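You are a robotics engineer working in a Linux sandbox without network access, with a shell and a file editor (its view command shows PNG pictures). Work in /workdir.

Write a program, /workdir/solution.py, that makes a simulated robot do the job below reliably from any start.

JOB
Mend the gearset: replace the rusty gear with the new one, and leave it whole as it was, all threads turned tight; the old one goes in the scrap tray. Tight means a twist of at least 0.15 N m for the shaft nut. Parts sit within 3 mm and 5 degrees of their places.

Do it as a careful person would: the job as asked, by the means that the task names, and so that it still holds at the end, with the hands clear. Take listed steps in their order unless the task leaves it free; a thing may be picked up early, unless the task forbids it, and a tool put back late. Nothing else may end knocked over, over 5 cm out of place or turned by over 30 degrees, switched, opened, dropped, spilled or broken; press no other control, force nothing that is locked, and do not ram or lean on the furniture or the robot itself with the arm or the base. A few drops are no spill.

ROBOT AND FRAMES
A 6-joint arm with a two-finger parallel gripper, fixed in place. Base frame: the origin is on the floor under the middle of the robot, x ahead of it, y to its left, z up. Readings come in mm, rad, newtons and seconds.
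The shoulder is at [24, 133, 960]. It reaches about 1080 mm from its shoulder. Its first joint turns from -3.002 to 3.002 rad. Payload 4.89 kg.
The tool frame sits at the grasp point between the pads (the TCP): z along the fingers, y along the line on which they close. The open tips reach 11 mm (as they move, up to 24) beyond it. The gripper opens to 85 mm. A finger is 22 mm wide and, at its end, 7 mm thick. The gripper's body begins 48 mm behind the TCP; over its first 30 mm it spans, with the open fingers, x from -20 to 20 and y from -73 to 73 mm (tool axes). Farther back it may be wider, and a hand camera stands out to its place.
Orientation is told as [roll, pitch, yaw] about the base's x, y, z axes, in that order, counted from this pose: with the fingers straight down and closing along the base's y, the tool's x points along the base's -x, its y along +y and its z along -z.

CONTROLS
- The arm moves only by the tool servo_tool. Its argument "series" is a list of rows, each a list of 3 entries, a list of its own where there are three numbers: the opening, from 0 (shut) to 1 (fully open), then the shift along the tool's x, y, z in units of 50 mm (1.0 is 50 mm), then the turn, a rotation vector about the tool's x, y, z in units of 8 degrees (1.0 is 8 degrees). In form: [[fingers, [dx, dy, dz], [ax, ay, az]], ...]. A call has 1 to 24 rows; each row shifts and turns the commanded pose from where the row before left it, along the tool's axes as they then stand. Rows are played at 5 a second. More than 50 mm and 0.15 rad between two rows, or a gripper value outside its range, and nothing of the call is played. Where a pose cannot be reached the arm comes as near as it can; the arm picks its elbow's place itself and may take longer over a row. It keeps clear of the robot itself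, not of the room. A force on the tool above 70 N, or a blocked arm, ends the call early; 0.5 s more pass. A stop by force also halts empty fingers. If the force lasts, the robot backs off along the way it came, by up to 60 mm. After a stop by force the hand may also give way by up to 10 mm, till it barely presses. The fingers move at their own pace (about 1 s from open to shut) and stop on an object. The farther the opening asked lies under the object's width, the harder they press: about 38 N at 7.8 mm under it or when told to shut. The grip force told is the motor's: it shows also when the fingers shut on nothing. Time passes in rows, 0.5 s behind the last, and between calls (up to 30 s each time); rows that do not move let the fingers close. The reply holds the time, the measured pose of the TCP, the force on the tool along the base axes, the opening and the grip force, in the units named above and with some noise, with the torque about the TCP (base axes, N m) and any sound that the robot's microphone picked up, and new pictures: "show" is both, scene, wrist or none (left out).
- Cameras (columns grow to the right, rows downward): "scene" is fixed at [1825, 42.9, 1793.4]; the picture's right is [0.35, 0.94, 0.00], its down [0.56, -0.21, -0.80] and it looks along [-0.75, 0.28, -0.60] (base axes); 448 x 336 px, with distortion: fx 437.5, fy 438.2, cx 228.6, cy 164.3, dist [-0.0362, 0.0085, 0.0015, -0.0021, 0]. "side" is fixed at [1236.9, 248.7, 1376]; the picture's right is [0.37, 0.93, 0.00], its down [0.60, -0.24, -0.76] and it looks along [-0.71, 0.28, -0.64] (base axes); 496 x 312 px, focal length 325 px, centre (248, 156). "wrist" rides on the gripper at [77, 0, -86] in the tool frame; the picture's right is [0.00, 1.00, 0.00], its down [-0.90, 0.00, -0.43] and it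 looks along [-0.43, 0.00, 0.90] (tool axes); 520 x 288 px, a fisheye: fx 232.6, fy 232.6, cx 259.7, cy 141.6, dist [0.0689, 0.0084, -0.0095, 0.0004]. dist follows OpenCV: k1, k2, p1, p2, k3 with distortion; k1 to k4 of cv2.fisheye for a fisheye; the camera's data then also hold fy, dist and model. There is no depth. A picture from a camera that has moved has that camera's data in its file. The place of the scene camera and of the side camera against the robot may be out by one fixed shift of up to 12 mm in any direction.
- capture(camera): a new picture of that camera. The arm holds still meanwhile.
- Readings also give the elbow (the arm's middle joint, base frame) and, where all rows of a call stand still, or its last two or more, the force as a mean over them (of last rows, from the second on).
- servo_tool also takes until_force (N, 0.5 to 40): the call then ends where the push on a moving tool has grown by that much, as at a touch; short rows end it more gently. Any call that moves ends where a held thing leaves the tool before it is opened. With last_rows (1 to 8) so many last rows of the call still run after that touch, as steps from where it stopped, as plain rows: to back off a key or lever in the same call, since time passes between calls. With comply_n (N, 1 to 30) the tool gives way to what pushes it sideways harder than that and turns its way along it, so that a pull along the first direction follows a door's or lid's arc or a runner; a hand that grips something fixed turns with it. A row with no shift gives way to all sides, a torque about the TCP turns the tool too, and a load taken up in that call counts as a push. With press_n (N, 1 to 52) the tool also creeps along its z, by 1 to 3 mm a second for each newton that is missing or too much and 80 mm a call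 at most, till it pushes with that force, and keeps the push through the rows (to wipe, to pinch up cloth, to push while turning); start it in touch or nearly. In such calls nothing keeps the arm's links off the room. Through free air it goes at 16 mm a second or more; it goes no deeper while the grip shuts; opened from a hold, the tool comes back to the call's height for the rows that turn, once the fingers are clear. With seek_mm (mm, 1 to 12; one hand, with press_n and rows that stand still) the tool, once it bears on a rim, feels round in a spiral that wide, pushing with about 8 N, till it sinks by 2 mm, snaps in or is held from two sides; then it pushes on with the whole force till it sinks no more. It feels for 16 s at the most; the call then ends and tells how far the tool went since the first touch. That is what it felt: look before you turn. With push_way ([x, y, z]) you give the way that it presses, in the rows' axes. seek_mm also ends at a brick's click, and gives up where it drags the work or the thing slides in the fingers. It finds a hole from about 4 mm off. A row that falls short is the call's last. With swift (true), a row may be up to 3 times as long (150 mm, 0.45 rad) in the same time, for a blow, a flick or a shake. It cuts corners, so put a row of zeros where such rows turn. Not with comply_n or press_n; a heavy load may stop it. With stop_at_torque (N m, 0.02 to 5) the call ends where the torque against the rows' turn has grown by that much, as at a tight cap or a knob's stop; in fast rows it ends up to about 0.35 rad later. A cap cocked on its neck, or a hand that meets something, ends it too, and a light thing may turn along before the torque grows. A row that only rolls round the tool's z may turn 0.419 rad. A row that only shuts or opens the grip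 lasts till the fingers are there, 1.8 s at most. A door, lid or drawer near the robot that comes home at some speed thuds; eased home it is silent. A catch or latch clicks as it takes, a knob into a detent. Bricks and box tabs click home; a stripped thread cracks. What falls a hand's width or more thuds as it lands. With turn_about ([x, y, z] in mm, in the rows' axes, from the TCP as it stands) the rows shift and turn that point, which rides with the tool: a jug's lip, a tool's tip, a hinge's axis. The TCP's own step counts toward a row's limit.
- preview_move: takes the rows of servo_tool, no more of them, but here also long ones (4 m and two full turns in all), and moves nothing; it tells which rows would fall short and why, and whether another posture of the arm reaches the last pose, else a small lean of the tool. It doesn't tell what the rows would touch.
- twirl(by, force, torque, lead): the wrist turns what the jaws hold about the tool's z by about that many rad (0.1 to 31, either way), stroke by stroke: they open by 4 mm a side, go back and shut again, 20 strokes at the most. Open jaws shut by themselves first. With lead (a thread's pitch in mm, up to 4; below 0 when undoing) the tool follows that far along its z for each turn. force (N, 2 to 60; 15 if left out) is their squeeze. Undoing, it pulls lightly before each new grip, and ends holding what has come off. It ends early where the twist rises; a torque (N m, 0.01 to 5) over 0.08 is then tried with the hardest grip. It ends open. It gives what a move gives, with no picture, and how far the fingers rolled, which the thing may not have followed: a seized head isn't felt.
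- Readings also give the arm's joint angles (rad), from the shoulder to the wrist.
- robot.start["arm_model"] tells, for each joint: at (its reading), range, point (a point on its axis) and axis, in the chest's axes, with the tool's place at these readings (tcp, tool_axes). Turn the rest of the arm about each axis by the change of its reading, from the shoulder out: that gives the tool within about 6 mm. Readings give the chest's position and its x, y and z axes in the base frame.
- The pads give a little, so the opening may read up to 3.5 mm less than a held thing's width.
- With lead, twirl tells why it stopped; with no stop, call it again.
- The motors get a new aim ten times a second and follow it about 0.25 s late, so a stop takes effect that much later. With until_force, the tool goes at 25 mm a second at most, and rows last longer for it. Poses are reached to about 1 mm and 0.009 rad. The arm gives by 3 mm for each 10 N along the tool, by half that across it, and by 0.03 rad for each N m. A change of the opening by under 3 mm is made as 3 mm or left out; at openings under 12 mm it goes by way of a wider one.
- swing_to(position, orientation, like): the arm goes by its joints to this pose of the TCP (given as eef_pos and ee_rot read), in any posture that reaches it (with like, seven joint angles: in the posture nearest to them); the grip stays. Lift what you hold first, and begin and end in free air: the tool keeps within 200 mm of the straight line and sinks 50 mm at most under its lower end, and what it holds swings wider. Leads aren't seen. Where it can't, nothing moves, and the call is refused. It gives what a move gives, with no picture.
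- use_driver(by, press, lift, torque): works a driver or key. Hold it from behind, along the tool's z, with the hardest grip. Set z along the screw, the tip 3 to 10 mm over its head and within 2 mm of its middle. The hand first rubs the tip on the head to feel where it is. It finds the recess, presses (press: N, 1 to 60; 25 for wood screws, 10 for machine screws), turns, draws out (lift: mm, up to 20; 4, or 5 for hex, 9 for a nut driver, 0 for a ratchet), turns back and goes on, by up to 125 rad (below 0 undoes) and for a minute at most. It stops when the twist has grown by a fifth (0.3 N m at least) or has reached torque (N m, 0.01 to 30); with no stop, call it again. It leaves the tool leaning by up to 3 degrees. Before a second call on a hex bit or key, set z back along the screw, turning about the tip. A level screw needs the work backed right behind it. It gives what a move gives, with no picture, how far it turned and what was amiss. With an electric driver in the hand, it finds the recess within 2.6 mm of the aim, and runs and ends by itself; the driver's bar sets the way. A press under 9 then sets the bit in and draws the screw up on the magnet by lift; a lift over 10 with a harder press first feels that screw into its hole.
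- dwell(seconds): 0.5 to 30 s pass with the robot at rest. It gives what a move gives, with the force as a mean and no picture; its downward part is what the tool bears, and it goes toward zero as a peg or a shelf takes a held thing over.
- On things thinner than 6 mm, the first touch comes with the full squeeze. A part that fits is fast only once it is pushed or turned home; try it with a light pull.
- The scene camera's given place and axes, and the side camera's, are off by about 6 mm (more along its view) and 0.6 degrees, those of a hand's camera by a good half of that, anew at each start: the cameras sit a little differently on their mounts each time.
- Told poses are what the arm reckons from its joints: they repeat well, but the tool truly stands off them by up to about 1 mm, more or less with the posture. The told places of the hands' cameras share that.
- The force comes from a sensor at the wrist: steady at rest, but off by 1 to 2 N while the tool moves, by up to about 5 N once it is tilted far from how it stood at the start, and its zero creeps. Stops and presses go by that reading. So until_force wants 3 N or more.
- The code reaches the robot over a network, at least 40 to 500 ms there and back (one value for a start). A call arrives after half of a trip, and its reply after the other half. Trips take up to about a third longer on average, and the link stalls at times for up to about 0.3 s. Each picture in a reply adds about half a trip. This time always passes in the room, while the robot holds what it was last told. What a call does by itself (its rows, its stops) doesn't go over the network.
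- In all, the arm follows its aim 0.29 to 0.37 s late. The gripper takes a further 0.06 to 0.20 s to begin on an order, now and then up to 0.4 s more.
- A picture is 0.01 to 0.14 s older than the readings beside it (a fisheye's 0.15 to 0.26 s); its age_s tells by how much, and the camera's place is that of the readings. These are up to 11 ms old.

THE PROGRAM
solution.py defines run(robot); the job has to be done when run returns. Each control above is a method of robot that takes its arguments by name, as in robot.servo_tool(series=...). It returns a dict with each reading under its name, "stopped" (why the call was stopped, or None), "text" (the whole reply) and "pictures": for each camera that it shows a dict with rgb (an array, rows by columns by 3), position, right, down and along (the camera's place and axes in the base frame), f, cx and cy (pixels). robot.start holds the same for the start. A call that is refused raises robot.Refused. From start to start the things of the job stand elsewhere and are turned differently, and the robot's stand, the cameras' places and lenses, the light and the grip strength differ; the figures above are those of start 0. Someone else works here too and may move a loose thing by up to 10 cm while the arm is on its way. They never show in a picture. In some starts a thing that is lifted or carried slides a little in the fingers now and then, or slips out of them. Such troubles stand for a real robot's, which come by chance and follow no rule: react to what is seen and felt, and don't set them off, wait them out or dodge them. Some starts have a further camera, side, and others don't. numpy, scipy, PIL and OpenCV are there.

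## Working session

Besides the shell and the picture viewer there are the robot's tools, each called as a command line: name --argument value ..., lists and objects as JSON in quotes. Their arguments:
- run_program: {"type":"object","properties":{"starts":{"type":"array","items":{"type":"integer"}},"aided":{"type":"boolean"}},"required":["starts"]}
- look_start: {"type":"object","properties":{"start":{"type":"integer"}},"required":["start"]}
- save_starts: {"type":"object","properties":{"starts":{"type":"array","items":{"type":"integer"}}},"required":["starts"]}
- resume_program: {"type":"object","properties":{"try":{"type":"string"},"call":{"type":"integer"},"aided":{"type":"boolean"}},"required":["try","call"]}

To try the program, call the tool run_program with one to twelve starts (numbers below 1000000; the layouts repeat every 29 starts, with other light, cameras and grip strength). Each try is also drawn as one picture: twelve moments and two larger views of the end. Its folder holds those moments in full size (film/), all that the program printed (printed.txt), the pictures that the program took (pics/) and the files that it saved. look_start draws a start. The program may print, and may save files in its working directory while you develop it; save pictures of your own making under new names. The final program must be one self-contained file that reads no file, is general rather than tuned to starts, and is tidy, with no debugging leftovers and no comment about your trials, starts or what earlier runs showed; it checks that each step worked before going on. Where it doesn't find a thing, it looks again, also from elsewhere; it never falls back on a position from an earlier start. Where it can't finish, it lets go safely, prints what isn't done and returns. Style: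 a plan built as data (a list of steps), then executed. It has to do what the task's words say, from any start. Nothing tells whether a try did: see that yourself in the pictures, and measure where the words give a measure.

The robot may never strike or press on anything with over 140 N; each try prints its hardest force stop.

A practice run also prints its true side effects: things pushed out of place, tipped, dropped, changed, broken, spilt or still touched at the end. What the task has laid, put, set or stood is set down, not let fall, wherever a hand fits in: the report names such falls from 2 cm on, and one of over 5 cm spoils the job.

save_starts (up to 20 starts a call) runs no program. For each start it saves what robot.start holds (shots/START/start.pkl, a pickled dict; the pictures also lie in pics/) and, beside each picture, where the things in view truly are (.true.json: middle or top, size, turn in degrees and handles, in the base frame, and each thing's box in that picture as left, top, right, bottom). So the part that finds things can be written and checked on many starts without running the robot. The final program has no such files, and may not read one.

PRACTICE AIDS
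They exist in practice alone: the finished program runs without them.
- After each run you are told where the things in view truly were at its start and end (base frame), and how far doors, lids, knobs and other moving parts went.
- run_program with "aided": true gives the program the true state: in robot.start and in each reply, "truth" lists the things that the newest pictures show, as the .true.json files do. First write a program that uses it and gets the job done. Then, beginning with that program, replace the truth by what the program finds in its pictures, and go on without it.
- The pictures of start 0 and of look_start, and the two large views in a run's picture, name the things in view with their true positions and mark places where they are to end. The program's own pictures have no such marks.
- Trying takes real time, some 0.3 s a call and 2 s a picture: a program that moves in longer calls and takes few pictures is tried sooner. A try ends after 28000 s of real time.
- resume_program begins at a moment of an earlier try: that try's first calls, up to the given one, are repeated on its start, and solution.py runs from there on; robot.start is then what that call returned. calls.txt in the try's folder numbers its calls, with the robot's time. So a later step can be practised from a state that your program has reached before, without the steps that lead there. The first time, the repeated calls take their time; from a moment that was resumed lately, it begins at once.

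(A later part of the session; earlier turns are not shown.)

```bash
cd /workdir/dev && cat build.sh && wc -l p*.py && cat p1_base.py
```

```text
#!/bin/bash
cd /workdir/dev
case $1 in
 aided) python3 - <<'P'
s=''.join(open(f).read() for f in ('p1_base.py','p2_see.py','p2b_parts.py','p2c_bench.py','p3_job.py'))
open('../solution.py','w').write(s+open('p9_aid.py').read().replace('#AID',open('p8_truth.py').read()))
P
;;
 spy) cat p1_base.py p2_see.py p2b_parts.py p2c_bench.py p3_job.py p9_aid.py > ../solution.py;;
 final) cat p1_base.py p2_see.py p2b_parts.py p2c_bench.py p3_job.py > ../solution.py;;
esac
cat p1_base.py p2_see.py p2b_parts.py p2c_bench.py p3_job.py > core.py
python3 -m py_compile ../solution.py && wc -l ../solution.py
  407 p1_base.py
  237 p2_see.py
  211 p2b_parts.py
  196 p2c_bench.py
  660 p3_job.py
   49 p8_truth.py
   37 p9_aid.py
 1797 total
"""Mend the gearset: strip it down to the rusty gear, swap that gear, and build it up again.

Lengths are in mm, angles in rad. After the survey every place is told in the gearset's frame:
the origin lies on the bench under the middle of the base plate, x runs along the line of the
shafts, y away from the robot and z up.
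"""
from collections import namedtuple
from copy import copy
from dataclasses import dataclass
from enum import Enum, auto
from functools import lru_cache
from itertools import islice, product

import cv2
import numpy as np
from scipy import ndimage, optimize
from scipy.spatial.transform import Rotation

# ---------------------------------------------------------------------------------------------
# The job
# ---------------------------------------------------------------------------------------------

# width: between the jaws; radius: of the whole outline; bore: radius of the hole at the faces;
# bite: fingertips above the underside; band: radii of a ring drawn on the faces;
# fold: how often in a turn the outline repeats.
Shape = namedtuple("Shape", "kind colour width radius height bore bite band fold", defaults=(2.5, None, 0))
NUT = Shape("nut", "brass", 19.6, 11.0, 13.0, 4.9, bite=3.6, fold=6)
BRIDGE = Shape("bridge", "blue", 22.0, 40.0, 9.0, 5.8, bite=2.0, fold=2)
BEARING = Shape("bearing", "red", 35.0, 17.4, 12.0, 9.9, band=(12.3, 14.7))
RING = Shape("ring", "brass", 42.0, 21.0, 12.0, 10.2)
SMALL_GEAR = Shape("gear", "black", 43.0, 21.5, 16.0, 10.3, fold=22)
LARGE_GEAR = Shape("gear", "black", 55.0, 27.5, 16.0, 10.3, fold=28)
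RUSTY_GEAR = Shape("gear", "rust", 56.7, 28.2, 16.0, 10.3, bite=8.5, band=(17.4, 20.1), fold=29)
NEW_GEAR = Shape("gear", "steel", 56.3, 28.2, 16.0, 10.2, bite=8.5, band=(18.1, 19.4), fold=29)

# name, shape, shaft (1: the rusty gear's, -1: the other, 0: both), height of its seat
PARTS = [
    ("first nut", NUT, 1, 90.0),
    ("second nut", NUT, -1, 90.0),
    ("bridge plate", BRIDGE, 0, 81.0),
    ("first bearing", BEARING, 1, 69.0),
    ("second bearing", BEARING, -1, 69.0),
    ("small black gear", SMALL_GEAR, 1, 53.0),
    ("large black gear", LARGE_GEAR, -1, 53.0),
    ("synchro ring", RING, 1, 41.0),
    ("rusty gear", RUSTY_GEAR, 1, 25.0),
    ("new gear", NEW_GEAR, 1, 25.0),
]

PLAN = [
    ("survey", None),
    ("lay_out", "new gear"),
    ("lay_out", "first nut"),
    ("lay_out", "second nut"),
    ("lay_out", "bridge plate"),
    ("lay_out", "first bearing"),
    ("lay_out", "second bearing"),
    ("lay_out", "small black gear"),
    ("lay_out", "large black gear"),
    ("lay_out", "synchro ring"),
    ("scrap", "rusty gear"),
    ("put_on", "new gear"),
    ("put_on", "synchro ring"),
    ("put_on", "large black gear"),
    ("put_on", "small black gear"),
    ("put_on", "second bearing"),
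    ("put_on", "first bearing"),
    ("put_on", "bridge plate"),
    ("screw_on", "second nut"),
    ("screw_on", "first nut"),
    ("tighten", "second nut"),
    ("tighten", "first nut"),
    ("withdraw", None),
]

PLATE = (99.1, 64.15, 3.5)      # half length, half width, height
HOUSING = [(72.0, 44.0, 13.0), (60.0, 32.0, 21.0)]
SHAFT_OFFSET = 25.0
SHAFT_RADIUS = 8.5
SHAFT_TOP = 101.0
KEPT_ON = [(20.5, 41.0), (13.0, 53.0)]      # radius and top of the silver gear and its spacer
STACK_TOP = 103.0
PITCH = 1.5
NUT_FLANGE = 2.0
NUT_TORQUE = 0.4
TRAY = (65.0, 55.0, 30.0)       # half length, half width, height
TRAY_FLOOR = 4.0
LEAFLET = (210.0, 195.0, 265.0)     # half width, depth, height; its face slopes back
LEAFLET_SLOPE = 2.0
USUAL_BENCH = 720.0             # first guess only: the height is then measured and felt

LOOSE_TOP = 30.0                # no loose thing on the bench is higher
TRAVEL = 146.0                  # TCP height at which the hand clears the gearset
HIGH = 320.0                    # TCP height that clears everything on the bench
CAMERA = np.array([77.0, 0.0, -86.0])
UP = np.array([0.0, 0.0, 1.0])
DOWN = np.diag([-1.0, 1.0, -1.0])
FULL = 85.0
QUARTER = np.pi / 2


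class Trouble(Exception):
    """A step went wrong in a way that another go may mend."""


class Slipped(Trouble):
    """The held part is no longer between the fingers."""


class Unfinished(Exception):
    """The job cannot go on."""


class State(Enum):
    MOUNTED = auto()    # on its shaft
    FLAT = auto()       # lying on the bench, the right way up
    UNSURE = auto()     # on the bench, in a posture not yet seen
    DROPPED = auto()    # anywhere, and to be laid out afresh


@dataclass(eq=False)
class Part:
    name: str
    shape: Shape
    shaft: int
    seat: float
    state: State = State.MOUNTED
    centre: np.ndarray = None       # where it was last seen or left; its third axis is its bore's
    axes: np.ndarray = None
    misses: tuple = ()              # poses in which the fingers did not get hold of it

    def mount(self):
        self.state, self.axes = State.MOUNTED, np.eye(3)
        self.centre = np.array([self.shaft * SHAFT_OFFSET, 0.0, self.seat + self.shape.height / 2])


def rot_z(angle):
    c, s = np.cos(angle), np.sin(angle)
    return np.array([[c, -s, 0.0], [s, c, 0.0], [0.0, 0.0, 1.0]])


def wrap(angle, period=2 * np.pi):
    return (angle + period / 2) % period - period / 2


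def at_height(place, z):
    return np.array([place[0], place[1], z], float)


def apart(a, b):
    return float(np.hypot(a[0] - b[0], a[1] - b[1]))


def heading(axes):
    return float(np.arctan2(axes[1, 0], axes[0, 0]))


def angle_between(a, b):
    return float(np.arccos(np.clip(a @ b / np.linalg.norm(a) / np.linalg.norm(b), -1.0, 1.0)))


def tip_reach(opening):
    """How far the fingertips stand beyond the TCP."""
    return float(np.interp(opening, (0, 20, 34, 42, 55, 65, 85),
                           (24.2, 24.4, 23.3, 22.4, 20.1, 17.7, 11.0)))


def grip_height(shape):
    """Height of the TCP over the underside of a part that is held as meant."""
    return shape.bite + tip_reach(shape.width)


class Frame:
    """An upright frame, given in the robot's base frame."""

    def __init__(self, origin=(0.0, 0.0, 0.0), yaw=0.0):
        self.origin, self.yaw, self.axes = np.array(origin, float), yaw, rot_z(yaw)

    def local(self, points):
        return (np.asarray(points, float) - self.origin) @ self.axes

    def base(self, points):
        return self.origin + np.asarray(points, float) @ self.axes.T


class Pose:
    """The TCP's place, the tool's turn about the upright and its lean (a level rotation vector)."""

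    def __init__(self, place, yaw=0.0, lean=(0.0, 0.0)):
        self.place, self.yaw, self.lean = np.array(place, float), float(yaw), np.array(lean, float)
        self.axes = Rotation.from_rotvec([*self.lean, 0.0]).as_matrix() @ rot_z(self.yaw) @ DOWN

    def at(self, z):
        return Pose(at_height(self.place, z), self.yaw, self.lean)

    def carries(self, points):
        """Where points of the tool's frame are."""
        return self.place + points @ self.axes.T

    def raised(self, by):
        return self.at(self.place[2] + by)

    def toward(self, other, share):
        return Pose(self.place + share * (other.place - self.place),
                    self.yaw + share * (other.yaw - self.yaw),
                    self.lean + share * (other.lean - self.lean))


def tipped_pose(place, yaw, angle):
    """A pose that leans about the line on which the fingers close; above 0 the camera goes up."""
    return Pose(place, yaw, angle * rot_z(yaw)[:2, 1])


def camera_pose(place, yaw):
    """The upright tool pose that puts the wrist camera at this place."""
    return Pose(np.asarray(place, float) - rot_z(yaw) @ DOWN @ CAMERA, yaw)


# ---------------------------------------------------------------------------------------------
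# The arm
# ---------------------------------------------------------------------------------------------

class Arm:
    """Moves in absolute poses, on top of the robot's relative rows."""

    UPPER_AND_FOREARM = 795.0
    SIDE_OFFSET = 133.3
    WRIST_OFFSET = 99.7
    HAND_LENGTH = 242.0
    WRIST_TURN = 2.85

    def __init__(self, robot):
        self.robot = robot
        self.reply = robot.start
        self.shoulder = np.add(robot.start["chest position"], robot.start["arm_model"]["point"][0])
        self.jaws = min(FULL, robot.start["opening"])
        self.held = None
        self.hold = None            # centre and axes of the held part in the tool's frame
        self.use_frame(Frame())

    def use_frame(self, frame):
        self.frame = frame
        self.aim = self.measured()

    @property
    def opening(self):
        return self.reply["opening"]

    @property
    def height(self):
        return self.reply["eef_pos"][2] - self.frame.origin[2]

    @property
    def force(self):
        return np.array(self.reply.get("mean force", self.reply["force"])) @ self.frame.axes

    def measured(self):
        axes = self.frame.axes.T @ Rotation.from_euler("xyz", self.reply["ee_rot"]).as_matrix()
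        lean = np.cross([0.0, 0.0, 1.0], axes[:, 2])
        lean /= np.sinc(np.arccos(np.clip(axes[2, 2], -1, 1)) / np.pi)
        level = Rotation.from_rotvec(-lean).as_matrix() @ axes
        joints = self.reply["joint angles"]
        rough = joints[0] - joints[-1] - self.frame.yaw
        yaw = rough + wrap(np.arctan2(level[1, 0], level[0, 0]) - rough)
        return Pose(self.frame.local(self.reply["eef_pos"]), yaw, lean[:2])

    def outward(self, place):
        """The level direction from the shoulder to a place."""
        way = at_height(place - self.frame.local(self.shoulder), 0.0)
        return way / np.linalg.norm(way)

    def reaches(self, pose):
        wrist = self.frame.base(pose.place - self.HAND_LENGTH * pose.axes[:, 2]) - self.shoulder
        far = np.hypot(wrist[0], wrist[1])
        if far < 300:
            return False
        out = np.sqrt(far ** 2 - self.SIDE_OFFSET ** 2) - self.WRIST_OFFSET
        first_joint = np.arctan2(wrist[1], wrist[0]) - np.arcsin(self.SIDE_OFFSET / far)
        return (np.hypot(out, wrist[2]) < self.UPPER_AND_FOREARM
                and abs(first_joint - self.frame.yaw - pose.yaw) < self.WRIST_TURN)

    def can_pass(self, poses):
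        """Ask the robot whether it could go through these poses from where it is."""
        stops = [self.aim]
        for pose in poses:
            stops += [stops[-1].toward(pose, share) for share in (1 / 3, 2 / 3, 1)]
        rows = [self.row(a, b) for a, b in zip(stops, stops[1:])]
        try:
            return "fall short" not in self.robot.preview_move(series=rows)["text"]
        except self.robot.Refused:
            return False

    def row(self, start, goal):
        shift = (goal.place - start.place) @ start.axes / 50.0
        turn = Rotation.from_matrix(start.axes.T @ goal.axes).as_rotvec() / np.radians(8)
        return [self.jaws / FULL, shift.round(7).tolist(), turn.round(7).tolist()]

    def line(self, start, goal, step):
        turn = abs(goal.yaw - start.yaw) + np.linalg.norm(goal.lean - start.lean)
        count = int(np.ceil(max(np.linalg.norm(goal.place - start.place) / step, turn / 0.14, 1)))
        return [start.toward(goal, (i + 1) / count) for i in range(count)]

    def play(self, poses, **options):
        """Run through the poses, a row each. Tells whether the robot stopped on the way."""
        for first in range(0, len(poses), 24):
            rows = []
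            for pose in poses[first:first + 24]:
                rows.append(self.row(self.aim, pose))
                self.aim = pose
            self.reply = self.robot.servo_tool(series=rows, show="none", **options)
            stop = self.reply["stopped"] or ""
            if "row's line" in stop:
                self.aim = self.aim.at(self.height)
            elif stop or "out of reach" in self.reply["text"]:
                self.aim = self.measured()
            self.check_grip()
            if stop:
                return True
        return False

    def check_grip(self):
        part = self.held
        if part is not None and self.opening < self.jaws + 4.0:
            self.give_up()
            part.state = State.DROPPED
            raise Slipped(f"the {part.name} left the fingers")

    def take(self, part):
        self.held, part.misses = part, ()
        self.hold = (part.centre - self.aim.place) @ self.aim.axes, self.aim.axes.T @ part.axes

    def give_up(self):
        """The part stays behind where the hand has it now."""
        part, self.held = self.held, None
        if part is not None:
            part.centre, part.axes = self.aim.carries(self.hold[0]), self.aim.axes @ self.hold[1]

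    def rest(self):
        """Stand still for a moment, so that the force is read as a mean."""
        self.play([self.aim] * 3)

    def travel(self, goal, via=()):
        """Move through free air. The last row drops and rolls a little, which settles the arm
        on its aim, so that the measured pose can correct the reckoned one."""
        for _ in range(3):
            roll = np.copysign(0.03, goal.yaw - self.aim.yaw)
            near = Pose(goal.place + [0.0, 0.0, 4.0], goal.yaw - roll, goal.lean)
            stops = [self.aim, *via, near]
            step = 45.0 if self.held is None else 25.0
            poses = [pose for a, b in zip(stops, stops[1:]) for pose in self.line(a, b, step)]
            if self.play(poses + [goal] * 3):
                raise Trouble("the arm was stopped on its way")
            measured, via = self.measured(), ()
            off = np.linalg.norm(measured.place - goal.place)
            askew = np.linalg.norm(measured.lean - goal.lean) + abs(measured.yaw - goal.yaw) / 2
            close = off < 1.0 and askew < 0.012
            self.aim = self.aim.toward(measured, 0.3 if close else 0.8)
            if close:
                return
        if off > 3.0 or askew > 0.03:
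            raise Trouble("the arm did not get where it was sent")

    def feel(self, z, force=5.0, step=4.0):
        """Go straight up or down to z, or till something resists. Tells whether something did."""
        return self.play(self.line(self.aim, self.aim.at(z), step), until_force=force)

    def rise(self, z, slowly=0.0):
        """Go straight up to z, the first stretch slowly."""
        for _ in range(3):
            if z <= self.aim.place[2]:
                return
            eased = self.aim.at(min(z, self.aim.place[2] + slowly))
            if not self.play(self.line(self.aim, eased, 3.0) + self.line(eased, self.aim.at(z), 20.0)):
                return
        raise Trouble("the arm was stopped while lifting")

    def set_jaws(self, opening):
        self.jaws = float(np.clip(opening, 0.0, FULL))
        self.rest()

    def grip(self, part, width, doubt):
        """Close on the part. Tells whether something of about this width is between the jaws."""
        self.set_jaws(width - 9.0)
        if self.opening > self.jaws + 5.0 and self.opening < width + doubt:
            self.take(part)
        return self.held is part

    def release(self, gap):
        """Open the jaws by this much more than they stand."""
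        self.give_up()
        self.set_jaws(self.opening + gap)

    def press(self, force):
        self.play([self.aim] * 14, press_n=force)
        self.aim = Pose(self.measured().place, self.aim.yaw, self.aim.lean)

    def twirl(self, **options):
        """Turn a nut, and tell why the turning ended."""
        self.give_up()
        self.reply = self.robot.twirl(force=30, **options)
        self.aim = self.measured()
        self.jaws = min(FULL, self.opening)
        return self.reply["stopped"] or ""

    def picture(self, camera="wrist"):
        return self.robot.capture(camera=camera)["pictures"][camera]
```

```bash
cd /workdir/dev && cat p2_see.py
```

```text
# ---------------------------------------------------------------------------------------------
# Pictures
# ---------------------------------------------------------------------------------------------

class View:
    """A picture and its camera. mount corrects the camera's told place and axes."""

    def __init__(self, picture, frame, mount=np.zeros(6)):
        self.lens = picture
        self.rgb = np.asarray(picture["rgb"], np.float32)[..., :3]
        u, _, vt = np.linalg.svd(np.column_stack([picture[k] for k in ("right", "down", "along")]))
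        self.told_axes = frame.axes.T @ u @ vt
        self.told_place = frame.local(picture["position"])
        self.usable = np.ones(self.rgb.shape[:2], np.uint8)
        self.bench = bench_tones(tones(self.rgb))
        self.remount(mount)

    def remount(self, mount):
        self.place = self.told_place + self.told_axes @ mount[:3]
        self.axes = self.told_axes @ Rotation.from_rotvec(mount[3:]).as_matrix()

    def project(self, points):
        x, y, z = np.moveaxis((np.asarray(points, float) - self.place) @ self.axes, -1, 0)
        lens = self.lens
        if lens.get("model") == "fisheye":
            r = np.hypot(x, y) + 1e-9
            angle = np.arctan2(r, z)
            scale = angle * np.polyval([*lens["dist"][::-1], 1.0], angle ** 2) / r
            u, v, ahead = x * scale, y * scale, angle < 1.05
        else:
            u, v = x / np.maximum(z, 1.0), y / np.maximum(z, 1.0)
            r2 = u * u + v * v
            ahead = (z > 1.0) & (r2 < 1.5)
            if lens.get("dist") is not None:
                k1, k2, p1, p2, k3 = lens["dist"]
                scale = 1 + r2 * (k1 + r2 * (k2 + r2 * k3))
                u, v = (u * scale + 2 * p1 * u * v + p2 * (r2 + 2 * u * u),
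                        v * scale + 2 * p2 * u * v + p1 * (r2 + 2 * v * v))
        pixels = np.stack([lens["cx"] + lens["f"] * u,
                           lens["cy"] + lens.get("fy", lens["f"]) * v], -1)
        return np.where(ahead[..., None], pixels, -1000.0)

    def sample(self, points, blend=cv2.INTER_LINEAR):
        """Colours at a 2-D array of points, and which of them the picture shows."""
        pixels = self.project(points).astype(np.float32)
        rgb = cv2.remap(self.rgb, pixels, None, blend, borderMode=cv2.BORDER_REPLICATE)
        return rgb, cv2.remap(self.usable, pixels, None, cv2.INTER_NEAREST) > 0

    def hide_hand(self, pose, opening):
        """Mask the rows from the fingertips down."""
        tips = [(11.0, side * opening / 2, tip_reach(opening)) for side in (-1, 1)]
        self.usable[int(self.project(pose.carries(tips))[:, 1].min()) - 8:] = 0
        self.bench = bench_tones(tones(self.rgb)[self.usable > 0])

    def without(self, bodies):
        """This view with some convex bodies, each given by points on its skin, masked out."""
        view = copy(self)
        view.usable = self.usable.copy()
        for points in bodies:
            pixels = self.project(points)
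            pixels = pixels[pixels[:, 0] > -1000].astype(np.int32)
            if len(pixels):
                hull = cv2.convexHull(pixels)
                cv2.fillConvexPoly(view.usable, hull, 0)
                cv2.polylines(view.usable, [hull], True, 0, 5)
        return view


def grid(centre, half, cell):
    """A level grid of points: rows run along y, columns along x."""
    x, y = np.meshgrid(*[cell * np.arange(-round(h / cell), round(h / cell) + 1) for h in half])
    return np.asarray(centre, float) + np.stack([x, y, np.zeros_like(x)], -1)


def box(half, yaw, cell, size):
    points = grid((0, 0, 0), (size, size), cell) @ rot_z(yaw)
    inside = np.minimum(half[0] - abs(points[..., 0]), half[1] - abs(points[..., 1]))
    return np.clip(inside / cell + 0.5, 0, 1).astype(np.float32)


def ramp(value, low, high):
    return np.clip((value - low) / (high - low), 0.0, 1.0)


def tones(rgb):
    """Brightness, redness and blueness on a log scale, so that a colour cast only shifts them."""
    r, g, b = np.moveaxis(np.log(rgb + 8.0), -1, 0)
    return np.stack([(r + g + b) / 3, r - g, b - (r + g) / 2], -1)


def bench_tones(values):
    """The tones of the bare bench: the commonest among the brighter of those given."""
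    values = values.reshape(-1, 3)[::5]
    values = values[values[:, 0] >= np.median(values[:, 0]) - 0.3]
    middle = np.median(values, 0)
    for width in (0.15, 0.06):
        alike = np.abs(values[:, 1:] - middle[1:]).max(1) < width
        if alike.any():
            middle = np.median(values[alike], 0)
    return middle


def best_match(evidence, kernels):
    """The best score of any kernel anywhere: score, row and column, index of the kernel."""
    scores = np.array([cv2.filter2D(evidence.astype(np.float32), -1, kernel,
                                    borderType=cv2.BORDER_CONSTANT) for kernel in kernels])
    index, row, column = np.unravel_index(scores.argmax(), scores.shape)
    return float(scores.max()), (row, column), index


def find_plate(view, centre, half, cell, yaws):
    """Search for the base plate's blue margin: score, place, yaw."""
    points = grid(centre, (half, half), cell)
    rgb, seen = view.sample(points)
    blueness = tones(rgb)[..., 2] - view.bench[2]
    kernels = []
    for yaw in yaws:
        core, inner, plate, gap, around = (box(size, yaw, cell, 150) for size in (
            (66, 36), (76, 46), (98, 63), (104, 69), (122, 87)))
        margin, around = plate - inner, around - gap
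        kernels.append(margin / margin.sum() - 1.5 * around / around.sum() - 0.3 * core / core.sum())
    score, where, index = best_match(ramp(blueness, 0.25, 0.6) * seen, kernels)
    return score, points[where], yaws[index]


def plate_outline(plate, view):
    """Points and outward normals on the plate's silhouette. plate: x, y, bench height, yaw."""
    axes = rot_z(plate[3])
    eye = (view.place - plate[:3]) @ axes
    points, normals = [], []
    for side in range(4):
        normal, along, _ = rot_z(side * QUARTER).T
        out, length = PLATE[side % 2], PLATE[1 - side % 2]
        edge = normal * out + [0.0, 0.0, 0.0 if eye @ normal > out else PLATE[2]]
        points.append(edge + np.linspace(7 - length, length - 7, 40)[:, None] * along)
        normals.append(np.tile(normal, (40, 1)))
    return plate[:3] + np.concatenate(points) @ axes.T, np.concatenate(normals) @ axes.T


def plate_edges(plate, view, reach):
    """Pixels where blue gives way to bench near the outline, and which of them are sound."""
    points, normals = plate_outline(plate, view)
    steps = np.arange(-reach - 3, reach + 3.01, 0.25)
    rgb, seen = view.sample(points[:, None] + steps[:, None] * normals[:, None])
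    if not seen.all(1).any():
        return view.project(points), np.zeros(len(points), bool)
    bench = np.median(rgb[seen.all(1), -1], 0) + 1.0
    blue = rgb[..., 2] / bench[2] - rgb[..., 0] / bench[0]
    steepest = 12 + ndimage.gaussian_filter1d(blue, 3, axis=1, order=1)[:, 12:-12].argmin(1)
    rows = np.arange(len(points))
    window = blue[rows[:, None], steepest[:, None] + np.arange(-12, 13)]
    inside, outside = window[:, :3].mean(1), window[:, -3:].mean(1)
    share = (window - outside[:, None]) / np.maximum(inside - outside, 1e-3)[:, None]
    offset = 0.25 * share.sum(1) - 3.125
    sound = (seen.all(1) & (inside > max(0.15, 0.6 * np.median(inside))) & (abs(offset) < 1)
             & (abs(outside) < 0.2 * inside) & (rgb[rows, steepest + 12].sum(1) > 0.6 * bench.sum()))
    return view.project(points + (steps[steepest] + offset)[:, None] * normals), sound


def fit_plate(views, plate, height_doubt):
    """Fit the plate's pose and the wrist camera's true mount to the plate's edges in all views.
    Gives both, the edges' scatter in pixels and the share of the outline that was found."""
    prior = np.r_[plate, np.zeros(7)]
    doubt = np.array([50, 50, height_doubt, 1, 4, 4, 4, 0.01, 0.01, 0.01, 0.2])
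    values = prior

    def misfit(trial):
        errors = []
        for view, (pixels, sound) in zip(views, edges):
            view.remount(trial[4:10])
            points, normals = plate_outline(trial[:4], view)
            start = view.project(points)
            along = view.project(points + np.cross([0, 0, 1], normals)) - start
            gap = pixels - start
            across = (gap[:, 0] * along[:, 1] - gap[:, 1] * along[:, 0]) / (np.hypot(*along.T) + 1e-9)
            errors.append(across[sound] - trial[10])
        return np.concatenate(errors + [0.5 * (trial - prior) / doubt])

    for reach in (12, 6, 3, 2):
        for view in views:
            view.remount(values[4:10])
        edges = [plate_edges(values[:4], view, reach) for view in views]
        values = optimize.least_squares(misfit, values, loss="soft_l1", f_scale=0.3,
                                        x_scale=np.minimum(doubt, 1.0)).x
    scatter = 1.5 * np.median(abs(misfit(values)))
    return values[:4], values[4:10], scatter, np.mean([sound for _, sound in edges])


class TopView:
    """A picture redrawn on a level grid of points, as seen from above."""

    def __init__(self, view, points):
        self.points = points
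        rgb, self.seen = view.sample(points)
        self.tones = (tones(rgb) - view.bench).astype(np.float32)

    def busy(self, keenness=1.0):
        """How far from bare bench each point looks, 0 to 1."""
        light, red, blue = np.moveaxis(cv2.GaussianBlur(keenness * self.tones, (0, 0), 1.0), -1, 0)
        slope = np.sqrt(sum(ndimage.gaussian_gradient_magnitude(layer, 0.7) ** 2 for layer in (light, red, blue)))
        return np.maximum.reduce([ramp(slope, 0.01, 0.03), ramp(abs(blue), 0.05, 0.11),
                                  ramp(abs(red), 0.05, 0.11), ramp(-light, 0.5, 0.8)])


def find_tray(view, centre, half):
    """Search for the scrap tray: score, place, yaw of its long side."""
    top = TopView(view, grid(at_height(centre, TRAY[2] / 2), half, 3.0))
    evidence = (2 * ramp(top.tones[..., 1], 0.25, 0.5) - 1) * top.seen
    yaws = np.radians(np.arange(-90, 90, 4))
    kernels = []
    for yaw in yaws:
        tray = box((TRAY[0] + 2, TRAY[1] + 2), yaw, 3.0, 110)
        around = box((TRAY[0] + 20, TRAY[1] + 20), yaw, 3.0, 110) - tray
        kernels.append((tray - around) / (tray + around).sum())
    score, where, index = best_match(evidence, kernels)
    return score, top.points[where], yaws[index]


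def find_leaflet(views):
    """Search behind the gearset for the leaflet's lower edge: score, frame at the edge's middle."""
    points = grid((0, 190, 0), (560, 160), 2.5)
    off_plate = (abs(points[..., 0]) > PLATE[0] + 8) | (points[..., 1] > PLATE[1] + 8)
    tops = [TopView(view, points) for view in views]
    seen = [ndimage.binary_erosion(top.seen & (top.tones[..., 1] < 0.3), iterations=3) & off_plate for top in tops]
    evidence = sum((2 * top.busy() - 0.7) * shown for top, shown in zip(tops, seen)) / np.maximum(sum(seen), 1)
    yaws = np.radians(np.arange(-24, 25, 1.0))
    kernels = []
    for yaw in yaws:
        x, y, _ = np.moveaxis(grid((0, 0, 0), (270, 140), 2.5) @ rot_z(yaw), -1, 0)
        edge = (abs(x) < LEAFLET[0]) & (y > -2) & (y < 8)
        ends = (abs(x) < LEAFLET[0] + 60) & (y > -2) & (y < 8) & ~edge
        ahead = (abs(x) < LEAFLET[0]) & (y > -24) & (y < -10)
        kernels.append(np.float32((edge * 1.0 - ends) / edge.sum() - 0.7 * ahead / ahead.sum()) / 2)
    score, where, index = best_match(evidence, kernels)
    return score, Frame(points[where], yaws[index])
```

```bash
cd /workdir/dev && cat p2b_parts.py p2c_bench.py
```

```text
# ---------------------------------------------------------------------------------------------
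# Finding parts
# ---------------------------------------------------------------------------------------------

def colour_match(values, colour):
    """How well tones, taken against the bench's, match a part's colour: 0 to 1."""
    light, red, blue = np.moveaxis(values, -1, 0)
    vivid, hue = np.hypot(red, blue), np.degrees(np.arctan2(-blue, red))
    if colour == "black":
        return np.maximum(ramp(-light, 0.15, 0.35) * ramp(blue, 0.04, 0.12), ramp(-light, 0.8, 1.1)) * ramp(vivid, 0.4, 0.28)
    if colour == "steel":
        return ramp(light, -1.3, -0.9) * ramp(vivid, 0.35, 0.25)
    middle, within, faint, full = {"brass": (95, 28, 0.05, 0.25), "rust": (49, 10, 0.15, 0.45),
                                   "red": (15, 20, 0.08, 0.35), "blue": (-115, 20, 0.25, 0.55)}[colour]
    return ramp(vivid, faint, full) * ramp(abs(hue - middle), within + 10, within)


def circle(radius, count=24, x=0.0):
    angles = 2 * np.pi * np.arange(count) / count
    return np.column_stack([x + radius * np.cos(angles), radius * np.sin(angles), np.zeros(count)])


def outlines(shape):
    """The part as upright columns: outline, and lower and upper height from its middle."""
    low, high = -shape.height / 2, shape.height / 2
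    if shape is NUT:
        corners = circle(shape.width / 2, 6) @ rot_z(QUARTER)
        hexagon = np.concatenate([np.linspace(a, b, 3, endpoint=False)
                                  for a, b in zip(corners, np.roll(corners, -1, 0))])
        return [(circle(shape.radius), low, low + NUT_FLANGE), (hexagon, low + NUT_FLANGE, high)]
    if shape is BRIDGE:
        angles = np.radians(np.linspace(-133, 133, 13))
        eye = [(SHAFT_OFFSET + 15 * np.cos(a), 15 * np.sin(a), 0.0) for a in angles]
        half = np.array(eye + [(x, shape.width / 2, 0.0) for x in (9, 3, -3, -9)])
        return [(np.concatenate([half, -half]), low, high)]
    return [(circle(shape.radius + 0.2), low, high)]


def tilt_of(shape, bore):
    """How far a part with its bore in this direction is from lying the right way up."""
    tilt = angle_between(bore, UP)
    return tilt if shape is NUT else min(tilt, np.pi - tilt)


def skin(shape, centre, axes):
    """Points all over a part."""
    points = [scale * outline + z * UP for outline, *heights in outlines(shape)
              for z in heights for scale in (1.0, 0.4)]
    return centre + np.concatenate(points) @ axes.T


@lru_cache
def edge_model(shape):
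    """Short pieces of a part's edges: middle, run, the normals of the two faces that meet there,
    the way out of the part's colour, and the size of the lesser face."""
    pieces = []

    def pieces_of(outline):
        for a, b in zip(outline, np.roll(outline, -1, 0)):
            yield (a + b) / 2, b - a, np.cross(b - a, UP) / np.linalg.norm(b - a)

    for outline, low, high in outlines(shape):
        sides, thin = list(pieces_of(outline)), high - low < 3
        for (middle, run, wall), (_, _, next_wall) in zip(sides, sides[1:] + sides[:1]):
            top = 0.35 * UP + wall if thin else UP
            pieces.append((middle + high * UP, run, top, wall, UP + wall, high - low))
            if low == -shape.height / 2:
                pieces.append((middle + low * UP, run, -UP, wall, wall - UP, high - low))
            size = 10.0 if wall @ next_wall < 0.7 else 0.0
            for z in (0.75 * low + 0.25 * high, 0.25 * low + 0.75 * high):
                pieces.append((middle + run / 2 + z * UP, (high - low) / 2 * UP, wall, next_wall,
                               wall + next_wall, size))
    holes = (-SHAFT_OFFSET, SHAFT_OFFSET) if shape is BRIDGE else (0.0,)
    marks = [(circle(shape.bore + 0.15, 16, x), -1) for x in holes]
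    if shape.band:
        inward = -1 if shape is BEARING else 1
        marks += [(circle(shape.band[0] + 0.1), inward), (circle(shape.band[1] + 0.1), -inward)]
    for outline, way in marks:
        for middle, run, wall in pieces_of(outline):
            pieces += [(middle + face * shape.height / 2, run, face, 0 * UP, way * wall, 0.0) for face in (UP, -UP)]
    return [np.array(column, np.float32) for column in zip(*pieces)]


class Closeup:
    """A picture redrawn about one place as by a plain camera that looks straight at it. For each
    pixel and direction it holds how much that looks like an edge of the part."""

    CELL = 0.3
    WAYS = 16

    def __init__(self, view, place, shape):
        self.place = view.place
        self.distance = np.linalg.norm(place - view.place)
        ahead = (place - view.place) / self.distance
        right = np.cross(view.axes[:, 1], ahead)
        right /= np.linalg.norm(right)
        self.axes = np.column_stack([right, np.cross(ahead, right), ahead])
        plane = grid((0, 0, 0), (shape.radius + 26,) * 2, self.CELL)
        rgb, seen = view.sample(place + plane @ self.axes.T, cv2.INTER_CUBIC)
        values = (tones(np.maximum(rgb, 0)) - view.bench).astype(np.float32)
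        layers = np.dstack([values, colour_match(values, shape.colour).astype(np.float32)])
        angles = 2 * np.pi * np.arange(self.WAYS) / self.WAYS
        by_colour = 0.15 if shape.colour == "steel" else 0.45
        self.sharp = np.zeros((self.WAYS, *seen.shape), np.float32)
        for width, share in ((0.4, 0.7), (1.3, 0.3)):
            smooth = cv2.GaussianBlur(layers, (0, 0), width / self.CELL)
            down, across = np.multiply(np.gradient(smooth, axis=(0, 1)), 2.5 * np.hypot(width, 0.6) / self.CELL)
            whole = np.linalg.norm(np.hypot(down, across)[..., :3], axis=-1) + 1e-6
            for way, angle in enumerate(angles):
                step = np.float32(np.cos(angle)) * across + np.float32(np.sin(angle)) * down
                edge = whole / (whole + 0.15) * (np.linalg.norm(step[..., :3], axis=-1) / whole) ** 4
                self.sharp[way] += share * ((1 - by_colour) * edge - by_colour * np.clip(step[..., 3], -1.0, 0.5))
        self.sharp = np.where(seen, self.sharp - 0.15, 0.0).astype(np.float32)
        disc = cv2.getStructuringElement(cv2.MORPH_ELLIPSE, (9, 9))
        self.wide = np.array([cv2.GaussianBlur(cv2.dilate(layer, disc), (0, 0), 4.0) for layer in self.sharp])

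    def support(self, shape, centres, axes, sharp):
        """For many poses of the part: how much of its edges the picture bears out, and how much
        of them should show, both in mm."""
        middles, runs, first, second, outs, sizes = edge_model(shape)
        turns = (self.axes.T @ axes).astype(np.float32)
        shifts = ((centres - self.place) @ self.axes).astype(np.float32)
        eyes = -np.einsum("ni,nij->nj", shifts, turns)
        a, b = ((eyes @ face.T - (face * middles).sum(1)) / self.distance for face in (first, second))
        shows = np.where((a > 0) != (b > 0), 1.0, 0.7 * ramp(np.minimum(a, b) * sizes, 1.5, 3.0))
        x, y, z = np.moveaxis(turns @ middles.T + shifts[..., None], 1, 0)
        run_x, run_y = np.moveaxis(turns[:, :2] @ runs.T, 1, 0)
        out_x, out_y = np.moveaxis(turns[:, :2] @ outs.T, 1, 0)
        angle = np.arctan2(-run_x, run_y) + np.pi * (run_y * out_x < run_x * out_y)
        table = self.sharp if sharp else self.wide
        half = table.shape[1] // 2
        column, row = (np.clip(np.rint(half + v / z * (self.distance / self.CELL)), 0, 2 * half).astype(int)
                       for v in (x, y))
        lengths = shows * np.hypot(run_x, run_y)
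        way = np.rint(angle * self.WAYS / (2 * np.pi)).astype(int) % self.WAYS
        return (lengths * table[way, row, column]).sum(1), lengths.sum(1)


Sighting = namedtuple("Sighting", "centre axes quality")


def refine(closeups, shape, centres, axes, shift, turn, rounds, sharp=True):
    """Improve each of several poses by random steps that shrink. shift and turn: the size of the
    first steps along and about x, y and z. Gives the poses, the best first, and its quality."""
    chance, count, kin = np.random.default_rng(0), len(centres), max(12, 120 // len(centres))
    for scale in np.geomspace(1.0, 0.15, rounds):
        steps = chance.normal(size=(count, kin, 6)) * scale * np.r_[shift, turn]
        steps[:, 0] = 0.0
        turns = Rotation.from_rotvec(steps[..., 3:].reshape(-1, 3)).as_matrix()
        centres = (centres[:, None] + steps[..., :3]).reshape(-1, 3)
        axes = turns @ np.repeat(axes, kin, 0)
        scores, lengths = np.sum([c.support(shape, centres, axes, sharp) for c in closeups], 0)
        best = scores.reshape(count, kin).argmax(1) + kin * np.arange(count)
        best = best[np.argsort(-scores[best])]
        centres, axes = centres[best], axes[best]
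    return centres, axes, scores[best[0]] / lengths[best[0]]


def fit_part(closeups, shape, place):
    """The pose near a place, in any posture, that the pictures bear out best."""
    spins = (0, 30, 60, 90, 120, 150) if shape is BRIDGE else (0,)
    postures = [(0, 0, spin / 2) for spin in range(0, 360, 30) if shape is BRIDGE or spin < (120 if shape is NUT else 30)]
    postures += [(way, 30, spin) for way in range(0, 360, 60) for spin in spins]
    postures += [(way, tilt, spin) for way in range(0, 360, 30) for tilt, spin in ((60, 90), (90, 90))]
    if shape is NUT:
        postures += [(0, 180, 0), (0, 180, 30)] + [(way, 140, 0) for way in range(0, 360, 60)]
    axes = Rotation.from_euler("ZYZ", postures, degrees=True).as_matrix()
    places = place + 4.0 * np.array(list(product(range(-3, 4), range(-3, 4), (-4, -2, 0, 2, 4))))
    places = places[places[:, 2] > 1]
    centres = np.array([places[sum(c.support(shape, places, np.tile(turn, (len(places), 1, 1)), False)[0]
                                   for c in closeups).argmax()] for turn in axes])
    centres, axes, _ = refine(closeups, shape, centres, axes, (2, 2, 3), (0.12, 0.12, 0.2), 8, sharp=False)
    centres, axes, _ = refine(closeups, shape, centres[:20], axes[:20], (1.5, 1.5, 2), (0.15, 0.15, 0.25), 14)
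    centres, axes, quality = refine(closeups, shape, centres[:4], axes[:4], (0.5, 0.5, 0.8), (0.06, 0.06, 0.1), 14)
    return Sighting(centres[0], axes[0], quality)


def fit_resting(closeups, shape, place, tilt=0.0):
    """The best pose of the part, with its bore so tilted, resting on the level of a place."""
    axes = Rotation.from_euler("ZYZ", [(way, tilt, 0.0) for way in np.radians(np.arange(0, 360, 22.5))]).as_matrix()
    centre = place - skin(shape, 0.0, axes[0])[:, 2].min() * UP
    centres = np.tile(centre, (len(axes), 1))
    centres, axes, _ = refine(closeups, shape, centres, axes, (2.5, 2.5, 0), (0, 0, 0.2), 8)
    centres, axes, quality = refine(closeups, shape, centres[:3], axes[:3], (0.4, 0.4, 0), (0, 0, 0.05), 8)
    return Sighting(centres[0], axes[0], quality)


def identify(views, shape, place, level):
    """How the part lies, if it is near this place. level: the height of the ground there."""
    free = fit_part([Closeup(view, place, shape) for view in views], shape, place)
    if free.centre[2] > level + shape.radius + 8:
        return free
    closeups = [Closeup(view, free.centre, shape) for view in views]
    tilts = (0.0, QUARTER, np.pi) if shape is NUT else (0.0, QUARTER)
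    resting = max((fit_resting(closeups, shape, at_height(free.centre, level), tilt) for tilt in tilts),
                  key=lambda seen: seen.quality)
    return resting if resting.quality > 0.8 * free.quality else free


def tooth_angle(views, shape, centre):
    """The direction in which one tooth of a gear that lies flat points."""
    angles = np.linspace(0, 2 * np.pi, 360, endpoint=False)
    ring = centre + circle(shape.radius + 0.2, 360)[None] + shape.height / 2 * UP
    wave = 0.0
    for view in views:
        rgb, seen = view.sample(ring)
        light = tones(rgb)[0, :, 0]
        bright = 1 if shape.colour == "steel" else -1
        wave += bright * np.sum(seen[0] * (light - light.mean()) * np.exp(1j * shape.fold * angles))
    return np.angle(wave) / shape.fold


# ---------------------------------------------------------------------------------------------
# The bench
# ---------------------------------------------------------------------------------------------

def hand_points(opening):
    """Points on the skin of the hand, its camera and the wrist, in the tool's frame."""
    half, tip = opening / 2, tip_reach(opening)
    layers = [(0, 11, half + 7), (12, 11, half + 10), (28, 11, half + 17), (42, 14, min(74, half + 34)),
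              (58, 20, 74), (85, 20, 74), (100, 40, 45), (135, 42, 42), (170, 45, 45), (210, 50, 50),
              (260, 60, 60), (320, 60, 60)]
    points = [(x * wide, side * y, tip - up) for up, wide, span in layers for x in (-1, 0, 1) for side in (-1, 1)
              for y in ((half, span) if up < 50 else np.linspace(0, span, 4))]
    points += [(x, y, z) for x in (50, 78, 105) for y in (-26, 0, 26) for z in (-66, -115)]
    return np.array(points, float)


def corners(half_x, half_y, top):
    return np.array(list(product((-half_x, half_x), (-half_y, half_y), (0.0, top))), float)


class Bench:
    """What stands on the bench, as a map of heights."""

    CELL = 2.0
    HALF = (520.0, 320.0)
    LEVELS = np.array([0, 3.5, 13, 21, 30, 41, 53, 69, 81, 90, 103, 135, 170, 215, 250, 285])

    def __init__(self, parts):
        self.parts = parts
        self.tray = None
        self.points = grid((0, 0, 0), self.HALF, self.CELL)
        self.x, self.y = self.points[..., 0], self.points[..., 1]
        self.plate = self.oblong(*PLATE[:2])
        self.busy = np.ones(self.x.shape, bool)
        self.beyond = np.zeros(self.x.shape, bool)
        self.tall = np.zeros(self.x.shape)

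    def oblong(self, half_x, half_y):
        return (abs(self.x) <= half_x) & (abs(self.y) <= half_y)

    def disc(self, place, radius):
        return (self.x - place[0]) ** 2 + (self.y - place[1]) ** 2 <= radius ** 2

    def hull(self, points):
        mask = np.zeros(self.x.shape, np.uint8)
        cells = np.rint((points[:, :2] + self.HALF) / self.CELL).astype(np.int32)
        return cv2.fillConvexPoly(mask, cv2.convexHull(cells), 1) > 0

    def cells(self, places):
        """Rows and columns of the cells under some places."""
        index = np.rint((np.asarray(places)[..., :2] + self.HALF) / self.CELL).astype(int)
        return np.clip(index[..., 1], 0, self.x.shape[0] - 1), np.clip(index[..., 0], 0, self.x.shape[1] - 1)

    def room(self, blocked):
        return np.minimum(cv2.distanceTransform((~blocked).astype(np.uint8), cv2.DIST_L2, 5), 500) * self.CELL

    def widened(self, heights, by):
        size = 2 * int(np.ceil(by / self.CELL)) + 1
        return cv2.dilate(heights, cv2.getStructuringElement(cv2.MORPH_ELLIPSE, (size, size)))

    def update(self, view):
        top = TopView(view, self.points)
        shown = ndimage.binary_erosion(top.seen, iterations=2) & self.disc(view.place, view.place[2])
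        shown &= ~self.behind_gearset(view)
        self.busy[shown] = top.busy()[shown] > 0.5

    def behind_gearset(self, view):
        """The cells that the gearset covers in this view."""
        rays = np.vstack([corners(58, 33, 69), corners(46, 21, STACK_TOP)]) - view.place
        return self.hull(view.place + rays * (view.place[2] / -rays[:, 2:]))

    def things(self):
        """The cells that loose things, the bench's edges and the unseen take up."""
        busy = ndimage.binary_opening(self.busy & (self.room(self.plate) > 7), border_value=1)
        bare, _ = ndimage.label(~ndimage.binary_closing(busy, iterations=2, border_value=1))
        return self.beyond | (bare != 1 + np.bincount(bare.ravel(), minlength=2)[1:].argmax())

    def note_bounds(self, views):
        """Find the bench's edges and the leaflet. What is unseen behind the gearset counts as tall."""
        broad, _ = ndimage.label(self.room(~self.things()) > 30)
        rim = np.unique(np.r_[broad[0], broad[-1]])
        self.beyond = self.room(np.isin(broad, rim[rim > 0])) < 32
        self.tall = np.where(self.beyond & (self.y > 0), LEAFLET_SLOPE * self.room(~self.beyond), 0.0)
        score, leaflet = find_leaflet(views)
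        if score > 0.35:
            x, y, _ = np.moveaxis(leaflet.local(self.points), -1, 0)
            under = (abs(x) < LEAFLET[0] + 15) & (y > -4) & (y < LEAFLET[1] + 15)
            self.beyond |= under
            self.tall[under] = LEAFLET_SLOPE * (y[under] + 8)
        self.tall = np.minimum(self.tall, self.LEVELS[-1])

    def fixed(self):
        """The heights of the gearset, as it stands now, and of the tall things."""
        solids = [(self.oblong(half_x, half_y), top) for half_x, half_y, top in (PLATE, *HOUSING)]
        solids += [(self.disc((x, 0), SHAFT_RADIUS), SHAFT_TOP) for x in (-SHAFT_OFFSET, SHAFT_OFFSET)]
        other_shaft = (-self.parts["rusty gear"].shaft * SHAFT_OFFSET, 0)
        solids += [(self.disc(other_shaft, radius), top) for radius, top in KEPT_ON]
        for part in self.parts.values():
            if part.state is State.MOUNTED:
                shape = part.shape
                area = self.oblong(shape.radius, 15) if shape is BRIDGE else self.disc(part.centre, shape.radius)
                solids.append((area, part.seat + shape.height))
        heights = self.tall.copy()
        for area, top in solids:
            heights[area] = np.maximum(heights[area], top)
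        return heights

    def footprint(self, part):
        return self.hull(skin(part.shape, part.centre, part.axes))

    def clearance(self, spare=None):
        """A function that tells how much room to the sides some points have. spare: the cells of
        a thing that is not to count."""
        things = self.things()
        if spare is not None:
            things &= self.room(spare) > 9
            for part in self.parts.values():
                if part.state is State.FLAT and not (self.footprint(part) & spare).any():
                    things |= self.footprint(part)
        heights = np.maximum(self.fixed(), things * LOOSE_TOP)
        rooms = np.array([self.room(heights > level) for level in self.LEVELS])

        def room_of(points):
            level = np.searchsorted(self.LEVELS, points[:, 2] - 0.5) - 1
            return 0.0 if level.min() < 0 else min(40.0, rooms[(level, *self.cells(points))].min())

        return room_of

    def free_spots(self, shape):
        """Places to lay a part down with room for the fingers, the best first."""
        room = self.room(self.things() | self.plate)
        if shape is BRIDGE:
            room = ndimage.minimum_filter1d(room, int(2 * SHAFT_OFFSET / self.CELL), axis=1)
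        cramped = np.maximum(shape.width / 2 + 36 - room, 0)
        exposed = np.maximum(85 - self.room(self.beyond), 0)
        cost = np.hypot(self.x, 2 * np.maximum(self.y + 115, 0)) + 40 * cramped + 8 * exposed
        cost[(room < shape.width / 2 + 14) | (self.y > 20)] = np.inf
        while np.isfinite(cost.min()):
            best = self.points[np.unravel_index(cost.argmin(), cost.shape)]
            yield best
            cost[self.disc(best, 25)] = np.inf

    def in_tray(self, place):
        return self.tray is not None and (abs(self.tray.local(place))[:2] < np.array(TRAY[:2]) - 12).all()

    def ground(self, place):
        return TRAY_FLOOR if self.in_tray(place) else 0.0

    def likely_places(self, views, part, centre, reach):
        """Places within reach of a centre that show the part's colour in all views, the likeliest
        first. The known places of other things of that colour are left out."""
        shape = part.shape
        others = [skin(other.shape, other.centre, other.axes) for other in self.parts.values()
                  if other is not part and other.centre is not None and other.shape.colour == shape.colour]
        if shape.colour == "blue":
            others.append(corners(*PLATE))
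        if shape.colour == "red" and self.tray is not None:
            others.append(self.tray.base(corners(TRAY[0] + 8, TRAY[1] + 8, TRAY[2])))
        if shape.colour == "steel":
            others += [corners(*HOUSING[0]), corners(45, 20, STACK_TOP)]
        views = [view.without(others) for view in views]
        ceiling = self.widened(self.fixed(), shape.radius) + shape.radius + 6
        sought = self.disc(centre, reach) & ~self.beyond
        best, level = np.zeros(self.x.shape), np.zeros(self.x.shape)
        for z in np.arange(shape.height / 2, STACK_TOP + 15, 8.0):
            allowed = sought & (z < ceiling)
            if not allowed.any():
                break
            window = ndimage.find_objects(self.widened(allowed.astype(np.uint8), 30))[0]
            score = allowed[window] * self.colour_score(views, shape, window, z)
            level[window][score > best[window]] = z
            best[window] = np.maximum(best[window], score)
        best[best < self.widened(best, 12)] = 0.0
        while best.max() > 0.12:
            cell = np.unravel_index(best.argmax(), best.shape)
            yield self.points[cell] + level[cell] * UP
            best[self.disc(self.points[cell], shape.radius + 8)] = 0.0

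    def colour_score(self, views, shape, window, z):
        """How much a patch of the part's size and colour stands out at one height."""
        away = np.linalg.norm(grid((0, 0, 0), (shape.radius + 30,) * 2, self.CELL), axis=-1)
        discs = [np.float32(ramp(shape.radius + more - away, -3, 3)) for more in ((9, 26) if shape.colour == "steel" else (2, 16))]
        total, weight = 0.0, 0.5
        for view in views:
            top = TopView(view, self.points[window] + z * UP)
            seen = top.seen & ~self.beyond[window]
            match = colour_match(top.tones, shape.colour) * (top.busy(0.6) if shape.colour == "steel" else 1.0)
            layers = np.dstack([seen * match, seen]).astype(np.float32)
            near, far = (cv2.filter2D(layers, -1, disc / disc.sum()) for disc in discs)
            contrast = near[..., 0] / (near[..., 1] + 0.2) - far[..., 0] / (far[..., 1] + 0.2)
            total = total + near[..., 1] * np.sqrt(np.maximum(contrast, 0.0))
            weight = weight + near[..., 1]
        return total / weight
```

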